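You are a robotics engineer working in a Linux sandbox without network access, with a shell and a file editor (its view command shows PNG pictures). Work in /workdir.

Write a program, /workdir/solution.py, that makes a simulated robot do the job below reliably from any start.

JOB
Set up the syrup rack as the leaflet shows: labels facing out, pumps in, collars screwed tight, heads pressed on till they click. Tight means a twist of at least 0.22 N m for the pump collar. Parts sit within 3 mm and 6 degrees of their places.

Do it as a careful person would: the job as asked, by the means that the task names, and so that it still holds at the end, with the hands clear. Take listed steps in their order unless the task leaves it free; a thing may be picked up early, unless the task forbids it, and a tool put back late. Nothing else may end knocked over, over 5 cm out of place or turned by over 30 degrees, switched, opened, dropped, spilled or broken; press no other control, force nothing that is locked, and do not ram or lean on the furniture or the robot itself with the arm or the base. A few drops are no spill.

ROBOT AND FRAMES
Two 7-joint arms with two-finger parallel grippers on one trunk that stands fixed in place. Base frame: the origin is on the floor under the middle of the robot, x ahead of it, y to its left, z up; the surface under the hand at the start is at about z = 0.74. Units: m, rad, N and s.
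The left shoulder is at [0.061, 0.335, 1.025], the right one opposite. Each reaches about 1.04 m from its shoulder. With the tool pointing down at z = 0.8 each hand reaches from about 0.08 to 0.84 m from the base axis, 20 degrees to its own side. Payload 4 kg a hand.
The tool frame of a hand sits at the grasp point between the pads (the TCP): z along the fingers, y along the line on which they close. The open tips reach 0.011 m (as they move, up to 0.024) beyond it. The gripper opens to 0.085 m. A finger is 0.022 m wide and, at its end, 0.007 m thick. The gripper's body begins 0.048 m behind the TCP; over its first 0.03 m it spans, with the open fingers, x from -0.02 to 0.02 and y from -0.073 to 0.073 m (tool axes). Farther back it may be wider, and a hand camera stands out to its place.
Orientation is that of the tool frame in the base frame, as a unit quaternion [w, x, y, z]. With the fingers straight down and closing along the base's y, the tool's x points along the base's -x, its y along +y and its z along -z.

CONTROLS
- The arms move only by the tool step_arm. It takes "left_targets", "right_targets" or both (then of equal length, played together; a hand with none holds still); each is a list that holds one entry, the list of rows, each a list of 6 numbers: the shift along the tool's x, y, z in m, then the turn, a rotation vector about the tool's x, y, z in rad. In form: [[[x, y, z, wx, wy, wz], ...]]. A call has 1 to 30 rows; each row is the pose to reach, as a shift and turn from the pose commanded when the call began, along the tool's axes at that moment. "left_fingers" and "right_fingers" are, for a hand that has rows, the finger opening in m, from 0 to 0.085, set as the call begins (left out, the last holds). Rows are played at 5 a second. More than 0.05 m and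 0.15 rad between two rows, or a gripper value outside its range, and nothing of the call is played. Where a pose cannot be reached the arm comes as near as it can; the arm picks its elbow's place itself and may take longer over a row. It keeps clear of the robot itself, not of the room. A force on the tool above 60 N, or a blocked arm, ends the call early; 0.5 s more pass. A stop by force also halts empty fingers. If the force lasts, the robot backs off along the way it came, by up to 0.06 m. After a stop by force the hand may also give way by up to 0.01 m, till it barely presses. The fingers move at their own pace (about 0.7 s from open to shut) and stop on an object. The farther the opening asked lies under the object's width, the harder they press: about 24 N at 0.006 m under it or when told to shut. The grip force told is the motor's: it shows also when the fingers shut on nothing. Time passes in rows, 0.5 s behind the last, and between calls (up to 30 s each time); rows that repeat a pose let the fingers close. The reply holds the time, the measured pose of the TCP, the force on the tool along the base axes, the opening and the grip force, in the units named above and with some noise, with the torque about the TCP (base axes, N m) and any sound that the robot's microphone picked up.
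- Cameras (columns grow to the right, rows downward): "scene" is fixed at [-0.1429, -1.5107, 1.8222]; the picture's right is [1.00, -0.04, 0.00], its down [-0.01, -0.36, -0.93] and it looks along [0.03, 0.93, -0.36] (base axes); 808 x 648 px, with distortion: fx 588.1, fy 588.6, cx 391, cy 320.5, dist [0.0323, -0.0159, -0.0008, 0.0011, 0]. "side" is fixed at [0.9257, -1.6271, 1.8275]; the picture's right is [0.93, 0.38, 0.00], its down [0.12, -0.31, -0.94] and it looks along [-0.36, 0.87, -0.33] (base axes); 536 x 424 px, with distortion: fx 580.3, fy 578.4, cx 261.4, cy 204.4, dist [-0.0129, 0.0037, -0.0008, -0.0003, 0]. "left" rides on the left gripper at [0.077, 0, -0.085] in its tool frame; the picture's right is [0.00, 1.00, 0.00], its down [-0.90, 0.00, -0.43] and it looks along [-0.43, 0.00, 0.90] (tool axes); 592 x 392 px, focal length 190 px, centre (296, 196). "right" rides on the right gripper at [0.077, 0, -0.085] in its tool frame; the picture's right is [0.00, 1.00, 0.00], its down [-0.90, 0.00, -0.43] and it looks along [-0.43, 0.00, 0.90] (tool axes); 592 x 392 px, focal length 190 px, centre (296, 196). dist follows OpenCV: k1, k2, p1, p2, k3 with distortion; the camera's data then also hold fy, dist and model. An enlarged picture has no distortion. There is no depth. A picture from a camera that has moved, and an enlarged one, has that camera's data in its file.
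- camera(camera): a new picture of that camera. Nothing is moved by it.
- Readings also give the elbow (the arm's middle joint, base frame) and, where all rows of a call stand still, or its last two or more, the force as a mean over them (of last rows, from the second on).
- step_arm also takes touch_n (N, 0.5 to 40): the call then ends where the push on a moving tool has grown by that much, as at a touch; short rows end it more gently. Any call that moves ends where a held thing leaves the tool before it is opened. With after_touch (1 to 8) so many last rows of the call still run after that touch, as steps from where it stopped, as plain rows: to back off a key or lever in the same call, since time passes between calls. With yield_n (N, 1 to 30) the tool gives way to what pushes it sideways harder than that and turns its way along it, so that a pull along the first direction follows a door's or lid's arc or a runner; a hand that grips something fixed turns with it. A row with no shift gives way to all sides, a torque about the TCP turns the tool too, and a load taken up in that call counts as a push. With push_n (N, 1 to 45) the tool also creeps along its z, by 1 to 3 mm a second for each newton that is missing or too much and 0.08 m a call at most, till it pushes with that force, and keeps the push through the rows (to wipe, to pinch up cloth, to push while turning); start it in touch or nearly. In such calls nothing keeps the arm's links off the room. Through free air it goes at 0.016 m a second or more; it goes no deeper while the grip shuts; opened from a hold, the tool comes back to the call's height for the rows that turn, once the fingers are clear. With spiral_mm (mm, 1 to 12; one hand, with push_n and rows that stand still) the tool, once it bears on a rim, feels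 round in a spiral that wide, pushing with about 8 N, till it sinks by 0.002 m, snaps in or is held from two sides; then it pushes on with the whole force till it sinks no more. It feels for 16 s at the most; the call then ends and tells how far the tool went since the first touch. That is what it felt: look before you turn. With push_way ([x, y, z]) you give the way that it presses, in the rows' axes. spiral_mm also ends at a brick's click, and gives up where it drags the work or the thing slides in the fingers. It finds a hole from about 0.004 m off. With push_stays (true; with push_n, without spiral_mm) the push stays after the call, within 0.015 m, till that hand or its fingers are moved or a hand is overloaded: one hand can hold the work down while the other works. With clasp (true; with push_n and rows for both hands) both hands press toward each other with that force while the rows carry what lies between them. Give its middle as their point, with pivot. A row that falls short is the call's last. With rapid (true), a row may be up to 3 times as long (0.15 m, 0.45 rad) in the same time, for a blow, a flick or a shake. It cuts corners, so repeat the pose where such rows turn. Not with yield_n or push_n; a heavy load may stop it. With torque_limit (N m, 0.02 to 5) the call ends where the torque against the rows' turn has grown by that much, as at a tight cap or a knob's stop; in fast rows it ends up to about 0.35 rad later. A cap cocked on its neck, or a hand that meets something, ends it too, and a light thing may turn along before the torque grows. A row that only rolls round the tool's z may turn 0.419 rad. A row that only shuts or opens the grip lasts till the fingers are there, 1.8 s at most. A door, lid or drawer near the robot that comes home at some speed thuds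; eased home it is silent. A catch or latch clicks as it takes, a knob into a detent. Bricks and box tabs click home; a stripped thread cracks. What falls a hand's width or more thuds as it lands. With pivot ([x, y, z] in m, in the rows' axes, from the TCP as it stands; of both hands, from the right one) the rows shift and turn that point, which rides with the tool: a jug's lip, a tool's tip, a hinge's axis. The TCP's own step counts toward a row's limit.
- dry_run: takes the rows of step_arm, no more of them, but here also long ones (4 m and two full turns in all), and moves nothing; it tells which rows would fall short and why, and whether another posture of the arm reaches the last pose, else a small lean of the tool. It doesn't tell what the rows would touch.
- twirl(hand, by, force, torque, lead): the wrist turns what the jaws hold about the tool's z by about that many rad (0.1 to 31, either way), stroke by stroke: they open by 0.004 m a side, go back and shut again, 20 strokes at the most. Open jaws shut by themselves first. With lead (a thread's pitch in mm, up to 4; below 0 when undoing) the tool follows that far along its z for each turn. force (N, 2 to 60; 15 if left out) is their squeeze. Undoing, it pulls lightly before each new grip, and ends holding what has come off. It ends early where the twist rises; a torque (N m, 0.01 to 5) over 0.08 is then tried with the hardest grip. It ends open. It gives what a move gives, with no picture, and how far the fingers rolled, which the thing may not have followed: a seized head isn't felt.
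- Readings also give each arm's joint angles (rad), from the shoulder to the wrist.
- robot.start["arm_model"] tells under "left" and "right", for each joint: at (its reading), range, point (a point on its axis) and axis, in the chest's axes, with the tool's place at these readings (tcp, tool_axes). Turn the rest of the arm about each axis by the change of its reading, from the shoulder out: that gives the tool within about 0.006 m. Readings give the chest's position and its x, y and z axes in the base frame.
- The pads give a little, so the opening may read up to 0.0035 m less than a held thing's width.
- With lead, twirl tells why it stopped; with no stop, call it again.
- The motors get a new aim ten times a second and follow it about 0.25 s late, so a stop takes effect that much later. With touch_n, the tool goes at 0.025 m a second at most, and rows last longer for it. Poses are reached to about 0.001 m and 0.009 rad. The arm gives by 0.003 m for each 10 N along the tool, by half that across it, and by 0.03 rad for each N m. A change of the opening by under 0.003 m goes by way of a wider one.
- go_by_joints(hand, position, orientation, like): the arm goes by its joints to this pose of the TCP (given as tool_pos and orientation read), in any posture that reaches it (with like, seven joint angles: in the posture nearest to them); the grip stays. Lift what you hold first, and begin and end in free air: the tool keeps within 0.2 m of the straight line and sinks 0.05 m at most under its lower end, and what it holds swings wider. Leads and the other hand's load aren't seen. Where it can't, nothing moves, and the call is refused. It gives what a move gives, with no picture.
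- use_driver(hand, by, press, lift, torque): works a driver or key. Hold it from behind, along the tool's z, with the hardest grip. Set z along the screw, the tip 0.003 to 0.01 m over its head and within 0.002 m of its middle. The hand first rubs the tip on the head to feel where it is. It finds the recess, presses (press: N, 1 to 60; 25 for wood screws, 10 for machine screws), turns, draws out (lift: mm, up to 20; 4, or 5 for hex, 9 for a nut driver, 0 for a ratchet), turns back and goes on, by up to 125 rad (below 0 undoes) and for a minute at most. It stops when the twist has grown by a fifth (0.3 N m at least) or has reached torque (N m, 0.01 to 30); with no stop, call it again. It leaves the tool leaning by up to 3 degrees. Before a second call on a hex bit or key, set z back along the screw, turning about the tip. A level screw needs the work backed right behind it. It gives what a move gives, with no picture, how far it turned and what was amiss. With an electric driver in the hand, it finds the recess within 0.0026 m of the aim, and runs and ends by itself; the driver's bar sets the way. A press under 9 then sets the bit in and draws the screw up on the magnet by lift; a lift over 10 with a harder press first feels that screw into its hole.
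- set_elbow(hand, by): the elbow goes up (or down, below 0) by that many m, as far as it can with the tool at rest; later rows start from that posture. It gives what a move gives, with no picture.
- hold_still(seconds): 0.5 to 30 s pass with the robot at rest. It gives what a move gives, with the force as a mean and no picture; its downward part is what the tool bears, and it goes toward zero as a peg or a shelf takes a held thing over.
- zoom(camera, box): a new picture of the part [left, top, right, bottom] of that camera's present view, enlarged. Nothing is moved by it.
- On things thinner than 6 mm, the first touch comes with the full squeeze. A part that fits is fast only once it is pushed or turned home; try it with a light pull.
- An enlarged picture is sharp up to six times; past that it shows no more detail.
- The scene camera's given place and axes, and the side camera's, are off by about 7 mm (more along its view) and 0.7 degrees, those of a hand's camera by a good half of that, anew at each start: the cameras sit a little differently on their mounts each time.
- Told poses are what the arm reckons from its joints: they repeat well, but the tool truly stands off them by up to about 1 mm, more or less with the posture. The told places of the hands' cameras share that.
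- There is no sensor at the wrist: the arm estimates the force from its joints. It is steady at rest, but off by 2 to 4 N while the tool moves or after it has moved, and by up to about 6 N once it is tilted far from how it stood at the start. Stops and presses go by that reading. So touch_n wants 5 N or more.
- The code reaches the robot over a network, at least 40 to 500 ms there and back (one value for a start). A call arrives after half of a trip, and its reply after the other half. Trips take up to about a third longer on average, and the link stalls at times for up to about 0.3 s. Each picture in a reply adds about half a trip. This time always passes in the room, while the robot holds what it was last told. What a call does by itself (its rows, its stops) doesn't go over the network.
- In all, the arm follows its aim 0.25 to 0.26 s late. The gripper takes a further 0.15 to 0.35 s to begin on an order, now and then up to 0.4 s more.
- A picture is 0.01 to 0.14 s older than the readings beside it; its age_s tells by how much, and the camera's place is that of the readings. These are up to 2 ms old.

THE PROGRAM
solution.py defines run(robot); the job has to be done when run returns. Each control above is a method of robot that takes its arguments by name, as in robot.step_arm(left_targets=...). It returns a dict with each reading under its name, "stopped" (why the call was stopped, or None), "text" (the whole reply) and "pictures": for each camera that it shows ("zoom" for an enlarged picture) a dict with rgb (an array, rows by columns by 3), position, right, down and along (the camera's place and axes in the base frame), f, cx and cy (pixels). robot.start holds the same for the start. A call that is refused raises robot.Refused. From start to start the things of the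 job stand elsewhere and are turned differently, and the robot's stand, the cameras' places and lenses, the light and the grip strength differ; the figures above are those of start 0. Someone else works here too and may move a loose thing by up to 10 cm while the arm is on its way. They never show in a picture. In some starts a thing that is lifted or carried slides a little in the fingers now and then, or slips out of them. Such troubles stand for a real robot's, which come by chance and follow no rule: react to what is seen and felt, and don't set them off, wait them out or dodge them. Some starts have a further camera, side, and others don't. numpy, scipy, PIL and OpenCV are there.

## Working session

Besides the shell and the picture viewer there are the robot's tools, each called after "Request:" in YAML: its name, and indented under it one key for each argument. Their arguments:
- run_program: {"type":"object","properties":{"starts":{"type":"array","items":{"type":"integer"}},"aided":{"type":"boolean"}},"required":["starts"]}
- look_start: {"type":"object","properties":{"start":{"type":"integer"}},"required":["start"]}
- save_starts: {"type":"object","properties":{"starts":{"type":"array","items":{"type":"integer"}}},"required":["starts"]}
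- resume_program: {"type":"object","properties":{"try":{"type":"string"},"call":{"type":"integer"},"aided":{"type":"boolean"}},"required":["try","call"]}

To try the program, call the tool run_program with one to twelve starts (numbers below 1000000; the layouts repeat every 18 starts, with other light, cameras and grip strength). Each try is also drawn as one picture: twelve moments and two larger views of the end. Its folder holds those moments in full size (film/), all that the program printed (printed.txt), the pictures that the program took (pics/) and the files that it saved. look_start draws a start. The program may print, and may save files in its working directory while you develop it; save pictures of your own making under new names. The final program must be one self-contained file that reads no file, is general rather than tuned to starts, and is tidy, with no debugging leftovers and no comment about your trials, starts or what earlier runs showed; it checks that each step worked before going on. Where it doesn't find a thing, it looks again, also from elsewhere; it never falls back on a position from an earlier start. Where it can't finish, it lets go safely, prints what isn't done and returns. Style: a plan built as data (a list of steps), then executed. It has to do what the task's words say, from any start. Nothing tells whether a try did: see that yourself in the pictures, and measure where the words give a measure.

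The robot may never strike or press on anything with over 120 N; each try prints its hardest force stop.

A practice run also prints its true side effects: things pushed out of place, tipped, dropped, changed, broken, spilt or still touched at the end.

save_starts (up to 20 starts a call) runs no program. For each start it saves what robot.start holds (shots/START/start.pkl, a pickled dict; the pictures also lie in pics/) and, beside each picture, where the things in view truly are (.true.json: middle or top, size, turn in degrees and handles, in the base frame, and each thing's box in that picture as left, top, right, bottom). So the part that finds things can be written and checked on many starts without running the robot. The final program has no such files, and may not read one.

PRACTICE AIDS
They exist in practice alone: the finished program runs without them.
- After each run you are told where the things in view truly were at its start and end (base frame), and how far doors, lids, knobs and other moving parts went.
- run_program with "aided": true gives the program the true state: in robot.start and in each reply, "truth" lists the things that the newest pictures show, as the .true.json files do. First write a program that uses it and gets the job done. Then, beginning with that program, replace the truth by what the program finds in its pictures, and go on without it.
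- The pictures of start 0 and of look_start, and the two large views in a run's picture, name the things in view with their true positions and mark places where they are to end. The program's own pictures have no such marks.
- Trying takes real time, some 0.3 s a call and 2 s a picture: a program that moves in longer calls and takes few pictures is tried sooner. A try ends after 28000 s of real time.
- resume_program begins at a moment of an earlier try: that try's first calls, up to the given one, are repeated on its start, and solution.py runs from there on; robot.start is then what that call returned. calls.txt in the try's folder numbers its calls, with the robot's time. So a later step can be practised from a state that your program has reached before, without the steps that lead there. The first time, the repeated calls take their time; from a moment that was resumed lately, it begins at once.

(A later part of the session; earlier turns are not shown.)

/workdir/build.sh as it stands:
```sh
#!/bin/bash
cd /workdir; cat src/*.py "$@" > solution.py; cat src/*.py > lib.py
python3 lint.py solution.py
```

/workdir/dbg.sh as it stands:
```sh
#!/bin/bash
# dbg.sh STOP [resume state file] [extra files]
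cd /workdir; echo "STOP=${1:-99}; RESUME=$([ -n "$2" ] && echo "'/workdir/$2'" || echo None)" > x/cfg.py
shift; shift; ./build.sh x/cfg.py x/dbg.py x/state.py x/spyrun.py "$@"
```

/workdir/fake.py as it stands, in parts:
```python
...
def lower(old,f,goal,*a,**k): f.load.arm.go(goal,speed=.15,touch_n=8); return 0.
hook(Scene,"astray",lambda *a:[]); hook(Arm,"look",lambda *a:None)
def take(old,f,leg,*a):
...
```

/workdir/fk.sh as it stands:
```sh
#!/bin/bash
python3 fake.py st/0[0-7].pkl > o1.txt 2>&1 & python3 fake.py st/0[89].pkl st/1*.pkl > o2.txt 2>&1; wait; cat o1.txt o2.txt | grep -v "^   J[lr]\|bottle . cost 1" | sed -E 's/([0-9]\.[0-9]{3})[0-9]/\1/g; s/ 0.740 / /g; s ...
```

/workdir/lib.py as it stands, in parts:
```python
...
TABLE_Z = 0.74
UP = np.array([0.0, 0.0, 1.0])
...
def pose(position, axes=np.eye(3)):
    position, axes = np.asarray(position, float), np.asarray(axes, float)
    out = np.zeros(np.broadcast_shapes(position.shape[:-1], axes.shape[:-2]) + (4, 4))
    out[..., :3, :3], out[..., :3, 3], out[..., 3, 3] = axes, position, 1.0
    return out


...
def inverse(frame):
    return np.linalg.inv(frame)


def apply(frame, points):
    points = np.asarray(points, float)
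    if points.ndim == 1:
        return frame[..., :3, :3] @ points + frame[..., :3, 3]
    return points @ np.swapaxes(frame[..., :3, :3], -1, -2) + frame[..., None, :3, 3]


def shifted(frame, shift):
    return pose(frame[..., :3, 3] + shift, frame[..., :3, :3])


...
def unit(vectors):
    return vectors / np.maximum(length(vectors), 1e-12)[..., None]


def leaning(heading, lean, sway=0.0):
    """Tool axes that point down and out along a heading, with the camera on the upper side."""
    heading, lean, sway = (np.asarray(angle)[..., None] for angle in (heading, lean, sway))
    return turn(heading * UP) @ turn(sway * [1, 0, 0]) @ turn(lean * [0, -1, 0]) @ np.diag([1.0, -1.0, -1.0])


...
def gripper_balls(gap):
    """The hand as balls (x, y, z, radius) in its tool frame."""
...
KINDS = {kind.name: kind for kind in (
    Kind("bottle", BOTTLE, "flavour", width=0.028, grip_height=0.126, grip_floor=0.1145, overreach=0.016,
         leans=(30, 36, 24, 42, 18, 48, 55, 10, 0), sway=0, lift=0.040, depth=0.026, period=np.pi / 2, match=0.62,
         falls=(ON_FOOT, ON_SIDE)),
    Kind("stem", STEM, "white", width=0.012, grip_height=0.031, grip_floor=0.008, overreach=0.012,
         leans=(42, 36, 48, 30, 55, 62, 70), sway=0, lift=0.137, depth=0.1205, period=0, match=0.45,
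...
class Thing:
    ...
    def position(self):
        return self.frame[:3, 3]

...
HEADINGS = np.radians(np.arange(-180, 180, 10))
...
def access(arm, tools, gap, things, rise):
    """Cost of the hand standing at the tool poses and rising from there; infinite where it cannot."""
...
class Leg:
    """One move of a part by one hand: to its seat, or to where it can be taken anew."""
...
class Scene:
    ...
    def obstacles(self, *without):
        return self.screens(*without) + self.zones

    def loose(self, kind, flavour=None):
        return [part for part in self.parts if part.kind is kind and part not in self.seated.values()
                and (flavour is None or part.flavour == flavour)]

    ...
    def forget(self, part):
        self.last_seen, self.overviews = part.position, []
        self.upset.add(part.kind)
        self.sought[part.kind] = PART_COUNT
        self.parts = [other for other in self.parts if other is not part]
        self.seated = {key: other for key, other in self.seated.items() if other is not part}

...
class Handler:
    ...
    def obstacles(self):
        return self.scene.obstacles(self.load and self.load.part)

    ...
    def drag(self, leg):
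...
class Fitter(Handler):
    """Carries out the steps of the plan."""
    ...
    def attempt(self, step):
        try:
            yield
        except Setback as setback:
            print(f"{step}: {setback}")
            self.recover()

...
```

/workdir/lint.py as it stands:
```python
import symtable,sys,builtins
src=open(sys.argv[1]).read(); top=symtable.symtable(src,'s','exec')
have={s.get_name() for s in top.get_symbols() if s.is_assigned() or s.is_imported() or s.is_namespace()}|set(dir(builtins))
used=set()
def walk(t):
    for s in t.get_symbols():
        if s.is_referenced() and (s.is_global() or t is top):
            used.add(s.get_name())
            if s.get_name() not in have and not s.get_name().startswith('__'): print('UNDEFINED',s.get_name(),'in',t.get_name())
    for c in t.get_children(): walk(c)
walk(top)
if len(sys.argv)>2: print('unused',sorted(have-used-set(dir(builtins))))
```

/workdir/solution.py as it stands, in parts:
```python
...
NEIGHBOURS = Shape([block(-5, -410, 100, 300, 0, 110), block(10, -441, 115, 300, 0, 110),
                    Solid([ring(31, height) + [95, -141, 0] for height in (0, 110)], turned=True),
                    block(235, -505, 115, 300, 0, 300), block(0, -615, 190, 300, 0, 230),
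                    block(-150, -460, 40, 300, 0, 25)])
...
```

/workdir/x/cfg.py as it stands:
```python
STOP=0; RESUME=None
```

```bash
cd /workdir; cat > x/tight.py <<'E'
CAP=8
_room=Fitter.make_room
def push_leg(f,h,far):
    balls=gripper_balls(0.0); arm=f.rig.arms[1]; sh=far[:3,3]-h.position
    A=np.stack([g.ravel() for g in np.meshgrid(HEADINGS[9:30],np.arange(-0.3,.8,0.06),np.arange(-0.9,0,0.06))],1)
    tools=pose(np.zeros(3),leaning(*A.T)); tips=apply(tools,balls[:,:3])-UP*balls[:,3:]
    tools=shifted(tools,h.crest-.009*unit(sh)-tips[np.arange(len(tips)),tips[...,2].argmin(1)])
    c=np.max([access(arm,shifted(tools,sh*k),0.,f.scene.obstacles(h),0) for k in (0,.5,1)],0); i=c.argmin()
    return Leg(c[i],arm,h,inverse(h.frame)@tools[i],far,'drag')
def room_m(f,step):
    if step.part=='head':
        h=max(f.scene.loose(KINDS['head']),key=lambda p:p.position[0])
        with f.attempt(step):
            for p in ([0.847,-0.338],[0.853,-0.372]): f.drag(push_leg(f,h,pose([*p,TABLE_Z],h.frame[:3,:3])))
        f.scene.forget(h); f.scene.tried=[]
    return _room(f,step)
Fitter.make_room=room_m
E
cp x/tight.py x/fakemore.py; python3 fake.py st/01.pkl | head -12 | cut -c1-170; rm x/fakemore.py; ./dbg.sh 0 "" x/tight.py
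```

```text
Traceback (most recent call last):
  File "/workdir/fake.py", line 62, in <module>
    r=Fake(); del out[:]; t=time.process_time(); Handler.get_bearings=lambda f:setup(f,path); run(r)
                                                                                              ~~~^^^
  File "lib.py", line 2277, in run
    fitter.make_room(step)
    ~~~~~~~~~~~~~~~~^^^^^^
  File "<string>", line 16, in room_m
  File "lib.py", line 2056, in make_room
    self.find_missing()
    ~~~~~~~~~~~~~~~~~^^
  File "lib.py", line 1734, in find_missing
    self.search(self.scene.complete, self.scene.last_seen)
    ~~~~~~~~~~~^^^^^^^^^^^^^^^^^^^^^^^^^^^^^^^^^^^^^^^^^^^
  File "lib.py", line 1723, in search
    for kind, flavour, point in self.scene.traces():
                                ~~~~~~~~~~~~~~~~~^^
  File "lib.py", line 1494, in traces
    view, things = self.overviews[0], [thing for thing in self.obstacles() if thing.shape is not BACKDROP]
                   ~~~~~~~~~~~~~~^^^
IndexError: list index out of range
```

Request:
run_program:
  starts: [181,109]

```text
start 181: the program ran to its end; ended at 148 s after 85 calls; force stops 0; side effects: none; picture: runs/030_start181/film.png
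truly, at the start (base frame, m): caramel bottle middle [0.698, 0.345, 0.806], turned 13.0 degrees; pump stem middle [0.66, -0.215, 0.83], turned -90.0 degrees; caramel tag middle [0.535, 0.041, 0.763], turned -90.0 degrees; banana bottle middle [0.553, 0.454, 0.806], turned -39.0 degrees; pump stem middle [0.66, -0.275, 0.83], turned -90.0 degrees; banana tag middle [0.535, 0.197, 0.763], turned -90.0 degrees; cherry bottle middle [0.695, 0.442, 0.806], turned -47.0 degrees; pump stem middle [0.73, -0.215, 0.83], turned -90.0 degrees; cherry tag middle [0.535, -0.037, 0.763], turned -90.0 degrees; mint bottle middle [0.444, 0.083, 0.806], turned -165.0 degrees; pump stem middle [0.73, -0.275, 0.83], turned -90.0 degrees; mint tag middle [0.535, 0.119, 0.763], turned -90.0 degrees; pump collar middle [0.58, 0.28, 0.749], turned 102.0 degrees; pump head middle [0.598, 0.149, 0.752], turned -179.0 degrees; pump collar middle [0.592, -0.092, 0.749], turned 173.0 degrees; pump head middle [0.843, -0.291, 0.752], turned 154.0 degrees
truly, at the end (base frame, m): caramel bottle middle [0.698, 0.345, 0.806], turned 13.0 degrees; pump stem middle [0.66, -0.215, 0.83], turned -90.0 degrees; caramel tag middle [0.535, 0.041, 0.763], turned -90.0 degrees; banana bottle middle [0.553, 0.454, 0.806], turned -39.0 degrees; pump stem middle [0.66, -0.275, 0.83], turned -90.0 degrees; banana tag middle [0.535, 0.197, 0.763], turned -90.0 degrees; cherry bottle middle [0.695, 0.442, 0.806], turned -47.0 degrees; pump stem middle [0.73, -0.215, 0.83], turned -90.0 degrees; cherry tag middle [0.535, -0.037, 0.763], turned -90.0 degrees; mint bottle middle [0.444, 0.083, 0.806], turned -165.0 degrees; pump stem middle [0.73, -0.275, 0.83], turned -90.0 degrees; mint tag middle [0.535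, 0.119, 0.763], turned -90.0 degrees; pump collar middle [0.58, 0.28, 0.749], turned 102.0 degrees; pump head middle [0.598, 0.149, 0.752], turned -179.0 degrees; pump collar middle [0.592, -0.092, 0.749], turned 173.0 degrees; pump head middle [0.855, -0.252, 0.752], turned 154.0 degrees

start 109: the program ran to its end; ended at 177 s after 91 calls; force stops 0; side effects: none; picture: runs/030_start109/film.png
truly, at the start (base frame, m): caramel bottle middle [0.698, 0.345, 0.806], turned 13.0 degrees; pump stem middle [0.66, -0.215, 0.83], turned -90.0 degrees; caramel tag middle [0.535, 0.041, 0.763], turned -90.0 degrees; banana bottle middle [0.553, 0.454, 0.806], turned -39.0 degrees; pump stem middle [0.66, -0.275, 0.83], turned -90.0 degrees; banana tag middle [0.535, 0.197, 0.763], turned -90.0 degrees; cherry bottle middle [0.695, 0.442, 0.806], turned -47.0 degrees; pump stem middle [0.73, -0.215, 0.83], turned -90.0 degrees; cherry tag middle [0.535, -0.037, 0.763], turned -90.0 degrees; mint bottle middle [0.444, 0.083, 0.806], turned -165.0 degrees; pump stem middle [0.73, -0.275, 0.83], turned -90.0 degrees; mint tag middle [0.535, 0.119, 0.763], turned -90.0 degrees; pump collar middle [0.58, 0.28, 0.749], turned 102.0 degrees; pump head middle [0.598, 0.149, 0.752], turned -179.0 degrees; pump collar middle [0.592, -0.092, 0.749], turned 173.0 degrees; pump head middle [0.843, -0.291, 0.752], turned 154.0 degrees
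truly, at the end (base frame, m): caramel bottle middle [0.698, 0.345, 0.806], turned 13.0 degrees; pump stem middle [0.66, -0.215, 0.83], turned -90.0 degrees; caramel tag middle [0.535, 0.041, 0.763], turned -90.0 degrees; banana bottle middle [0.553, 0.454, 0.806], turned -39.0 degrees; pump stem middle [0.66, -0.275, 0.83], turned -90.0 degrees; banana tag middle [0.535, 0.197, 0.763], turned -90.0 degrees; cherry bottle middle [0.695, 0.442, 0.806], turned -47.0 degrees; pump stem middle [0.73, -0.215, 0.83], turned -90.0 degrees; cherry tag middle [0.535, -0.037, 0.763], turned -90.0 degrees; mint bottle middle [0.444, 0.083, 0.806], turned -165.0 degrees; pump stem middle [0.73, -0.275, 0.83], turned -90.0 degrees; mint tag middle [0.535, 0.119, 0.763], turned -90.0 degrees; pump collar middle [0.58, 0.28, 0.749], turned 102.0 degrees; pump head middle [0.598, 0.149, 0.752], turned -179.0 degrees; pump collar middle [0.592, -0.092, 0.749], turned 173.0 degrees; pump head middle [0.888, -0.251, 0.752], turned 155.0 degrees
```

```bash
cd /workdir; for s in 181 109; do grep -h "LEG\|SETBACK\|ADD\|EXAMINE" runs/030_start$s/log.txt | cut -c1-190; echo; done
```

```text
    LEG head r cost 0.5 lean -0 take 50 put 50 sway 24 DRAG(0.8353 -0.3032 0.7400 y-117 t0.0)(0.8470 -0.3380 0.7400 y-117 t0.0)
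    LEG head r cost 0.8 lean 14 take 17 put 17 sway 31 DRAG(0.8489 -0.3341 0.7400 y-116 t0.0)(0.8530 -0.3720 0.7400 y-116 t0.0)
    EXAMINE head None [ 1.012 -0.059  0.755]
    EXAMINE head None [ 0.757 -0.278  0.79 ]
    EXAMINE head None [ 0.853 -0.368  0.755]
    ADD head(0.8531 -0.3688 0.7400 y-115 t0.0)
    LEG head r cost 29.9 lean 6 take 42 put 42 sway 20 DRAG(0.8531 -0.3688 0.7400 y-115 t0.0)(0.8263 -0.3041 0.7400 y-115 t0.0)
    LEG head r cost 17.5 lean 13 take 32 put 32 sway 10 DRAG(0.8294 -0.3069 0.7400 y-115 t0.0)(0.8466 -0.2653 0.7400 y-115 t0.0)

    LEG head r cost 0.4 lean -0 take 50 put 50 sway 24 DRAG(0.8362 -0.3034 0.7400 y-117 t0.0)(0.8470 -0.3380 0.7400 y-117 t0.0)
    LEG head r cost 0.9 lean 7 take 24 put 24 sway 34 DRAG(0.8483 -0.3346 0.7400 y-116 t0.0)(0.8530 -0.3720 0.7400 y-116 t0.0)
    EXAMINE head None [ 1.017 -0.063  0.755]
    EXAMINE head None [ 0.76  -0.26   0.755]
    EXAMINE head None [ 0.853 -0.368  0.755]
    ADD head(0.8531 -0.3706 0.7400 y-116 t0.0)
    LEG head r cost 40.9 lean 19 take 11 put 11 sway 34 DRAG(0.8531 -0.3706 0.7400 y-116 t0.0)(0.8531 -0.3256 0.7400 y-116 t0.0)
    LEG head r cost 16.6 lean 19 take 17 put 17 sway 20 DRAG(0.8536 -0.3277 0.7400 y-115 t0.0)(0.8804 -0.2631 0.7400 y-115 t0.0)
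```

```bash
cd /workdir; ./build.sh; python3 lint.py solution.py u; awk 'length>120' solution.py | wc -l; ./fk.sh | grep -v "cost" | tr '\n' ';' | cut -c1-1200; cp solution.py sol_031.py
```

```text
unused ['run']
0
== st/00.pkl t=870 calls=410 cpu=7;== st/01.pkl t=896 calls=417 cpu=7;== st/02.pkl t=895 calls=411 cpu=8;== st/03.pkl t=917 calls=427 cpu=11;== st/04.pkl t=926 calls=421 cpu=11;== st/05.pkl t=853 calls=396 cpu=6;== st/06.pkl t=947 calls=431 cpu=17;== st/07.pkl t=885 calls=414 cpu=9;== st/08.pkl t=895 calls=404 cpu=7;   NOTKEPT (0.708 -0.197 0.895 y-100 t153.0) [-3.  -0.9 -2.7  1.  -0.9  1.3  1.8] ;   NOTKEPT (0.708 -0.197 0.894 y-100 t153.0) [-3.  -0.9 -2.7  1.  -0.8  1.3  1.8] ;   NOTKEPT (0.706 -0.273 0.892 y110 t136.0) [ 0.5  1.   0.2  1.1  0.6  1.2 -1.9] ;   NOTKEPT (0.701 -0.277 0.892 y154 t136.0) [ 0.5  0.7  0.2  1.8  1.2  0.4 -1.9] ;   NOTKEPT (0.701 -0.283 0.892 y-165 t136.0) [-0.3  0.7 -0.5  1.9  2.7  0.1 -2.3] ;   NOTKEPT (0.701 -0.279 0.892 y163 t136.0) [ 0.8  0.8  0.8  1.8  1.7 -0.1 -2.4] ;   NOTKEPT (0.701 -0.278 0.947 y154 t136.0) [ 1.   0.9  1.3  1.7  2.1 -0.5 -3. ] ;   NOTKEPT (0.651 -0.278 1.080 y154 t136.0) [ 1.2  0.8  1.6  1.7  2.3 -0.8 -3.1] ;== st/09.pkl t=972 calls=434 cpu=18;   ROOM-8.0 x6;== st/10.pkl t=877 calls=398 cpu=8;== st/11.pkl t=857 calls=398 cpu=7;== st/12.pkl t=927 calls=421 cpu=10;== st/13.pkl t=892 calls=409 cpu=6;   NOTKEPT (0.589 0.237 1.080 y
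```

```bash
cd /workdir; cat o1.txt o2.txt | grep -v "^   J[lr]\|bottle . cost 1" | sed -n '/st\/08/,$p' | cut -c1-150; mkdir -p old; cp sol_027.py old/lib.py; cp -r x old/; ln -sf ../shots old/shots; (cd old; sed 's/hook(Arm,"look"/hook(Scene,"label_in_front",lambda *a:True); hook(Arm,"look"/' ../fake.py > fake.py; python3 fake.py ../st/08.pkl ../st/09.pkl ../st/13.pkl | cut -c1-150)
```

```text
== st/08.pkl t=895 calls=404 cpu=7
   NOTKEPT (0.7080 -0.1970 0.8957 y-100 t153.0) [-3.  -0.9 -2.7  1.  -0.9  1.3  1.8] 
   NOTKEPT (0.7080 -0.1970 0.8946 y-100 t153.0) [-3.  -0.9 -2.7  1.  -0.8  1.3  1.8] 
   NOTKEPT (0.7062 -0.2738 0.8925 y110 t136.0) [ 0.5  1.   0.2  1.1  0.6  1.2 -1.9] 
   NOTKEPT (0.7018 -0.2779 0.8929 y154 t136.0) [ 0.5  0.7  0.2  1.8  1.2  0.4 -1.9] 
   NOTKEPT (0.7012 -0.2837 0.8928 y-165 t136.0) [-0.3  0.7 -0.5  1.9  2.7  0.1 -2.3] 
   NOTKEPT (0.7011 -0.2792 0.8926 y163 t136.0) [ 0.8  0.8  0.8  1.8  1.7 -0.1 -2.4] 
   NOTKEPT (0.7015 -0.2780 0.9476 y154 t136.0) [ 1.   0.9  1.3  1.7  2.1 -0.5 -3. ] 
   NOTKEPT (0.6515 -0.2780 1.0800 y154 t136.0) [ 1.2  0.8  1.6  1.7  2.3 -0.8 -3.1] 
== st/09.pkl t=972 calls=434 cpu=18
   collar r cost 24.1 lean 6 take 13 put 13 sway 34 DRAG(0.7827 -0.2537 0.7400 y-0 t0.0)(0.7655 -0.2121 0.7400 y-0 t0.0) 
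   ROOM-8.0 x6
   collar r cost 12.4 lean 27 take -70 put -20 sway 0 STAGE(0.7655 -0.2121 0.7400 y-0 t0.0)(0.6200 -0.1700 0.7400 y50 t0.0) 
   head l cost 19.4 lean 33 take -83 put -83 sway 10 DRAG(0.6631 -0.0557 0.7400 y80 t0.0)(0.6215 -0.0385 0.7400 y80 t0.0) 
== st/10.pkl t=877 calls=398 cpu=8
== st/11.pkl t=857 calls=398 cpu=7
== st/12.pkl t=927 calls=421 cpu=10
   min.bottle l cost 6.9 lean 24 take 40 put -80 sway -0 STAGE(0.7152 0.4649 0.7400 y-150 t0.0)(0.4000 0.0100 0.7400 y90 t0.0) 
   head r cost 7.1 lean 24 take -13 put 70 sway 0 STAGE(0.8283 -0.2512 0.7400 y-173 t0.0)(0.5600 -0.1100 0.7400 y-90 t0.0) 
== st/13.pkl t=892 calls=409 cpu=6
   NOTKEPT (0.5899 0.2371 1.0800 y-69 t144.0) [ 0.6  1.   0.9  0.5 -0.1  2.1 -1.9] 
== st/14.pkl t=888 calls=407 cpu=11
== st/15.pkl t=894 calls=408 cpu=10
   head r cost 7.6 lean 18 take 43 put 90 sway -0 STAGE(0.7880 -0.2137 0.7400 y-147 t0.0)(0.4000 0.0700 0.7400 y-100 t0.0) 
== st/16.pkl t=873 calls=404 cpu=6
== st/17.pkl t=880 calls=410 cpu=8
   che.bottle l cost 6.6 lean 24 take 43 put -60 sway 0 STAGE(0.8053 0.3825 0.7400 y-167 t0.0)(0.4000 0.0700 0.7400 y90 t0.0) 
== ../st/08.pkl t=895 calls=404 cpu=6
   Jl 
   NOTKEPT (0.7080 -0.1970 0.8957 y-100 t153.0) [-3.  -0.9 -2.7  1.  -0.9  1.3  1.8] 
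   NOTKEPT (0.7080 -0.1970 0.8946 y-100 t153.0) [-3.  -0.9 -2.7  1.  -0.8  1.3  1.8] 
   Jr x2
   NOTKEPT (0.7062 -0.2738 0.8925 y110 t136.0) [ 0.5  1.   0.2  1.1  0.6  1.2 -1.9] 
   NOTKEPT (0.7018 -0.2779 0.8929 y154 t136.0) [ 0.5  0.7  0.2  1.8  1.2  0.4 -1.9] 
   NOTKEPT (0.7012 -0.2837 0.8928 y-165 t136.0) [-0.3  0.7 -0.5  1.9  2.7  0.1 -2.3] 
   NOTKEPT (0.7011 -0.2792 0.8926 y163 t136.0) [ 0.8  0.8  0.8  1.8  1.7 -0.1 -2.4] 
   NOTKEPT (0.7015 -0.2780 0.9476 y154 t136.0) [ 1.   0.9  1.3  1.7  2.1 -0.5 -3. ] 
   NOTKEPT (0.6515 -0.2780 1.0800 y154 t136.0) [ 1.2  0.8  1.6  1.7  2.3 -0.8 -3.1] 
== ../st/09.pkl t=972 calls=434 cpu=19
   Jr x4
   collar r cost 24.1 lean 6 take 13 put 13 sway 34 DRAG(0.7827 -0.2537 0.7400 y-0 t0.0)(0.7655 -0.2121 0.7400 y-0 t0.0) 
   ROOM-8.0 x6
   Jl 
   collar r cost 12.4 lean 27 take -70 put -20 sway 0 STAGE(0.7655 -0.2121 0.7400 y-0 t0.0)(0.6200 -0.1700 0.7400 y50 t0.0) 
   head l cost 19.4 lean 33 take -83 put -83 sway 10 DRAG(0.6631 -0.0557 0.7400 y80 t0.0)(0.6215 -0.0385 0.7400 y80 t0.0) 
== ../st/13.pkl t=892 calls=409 cpu=8
   NOTKEPT (0.5899 0.2371 1.0800 y-69 t144.0) [ 0.6  1.   0.9  0.5 -0.1  2.1 -1.9] 
   Jl 
   Jr 
```

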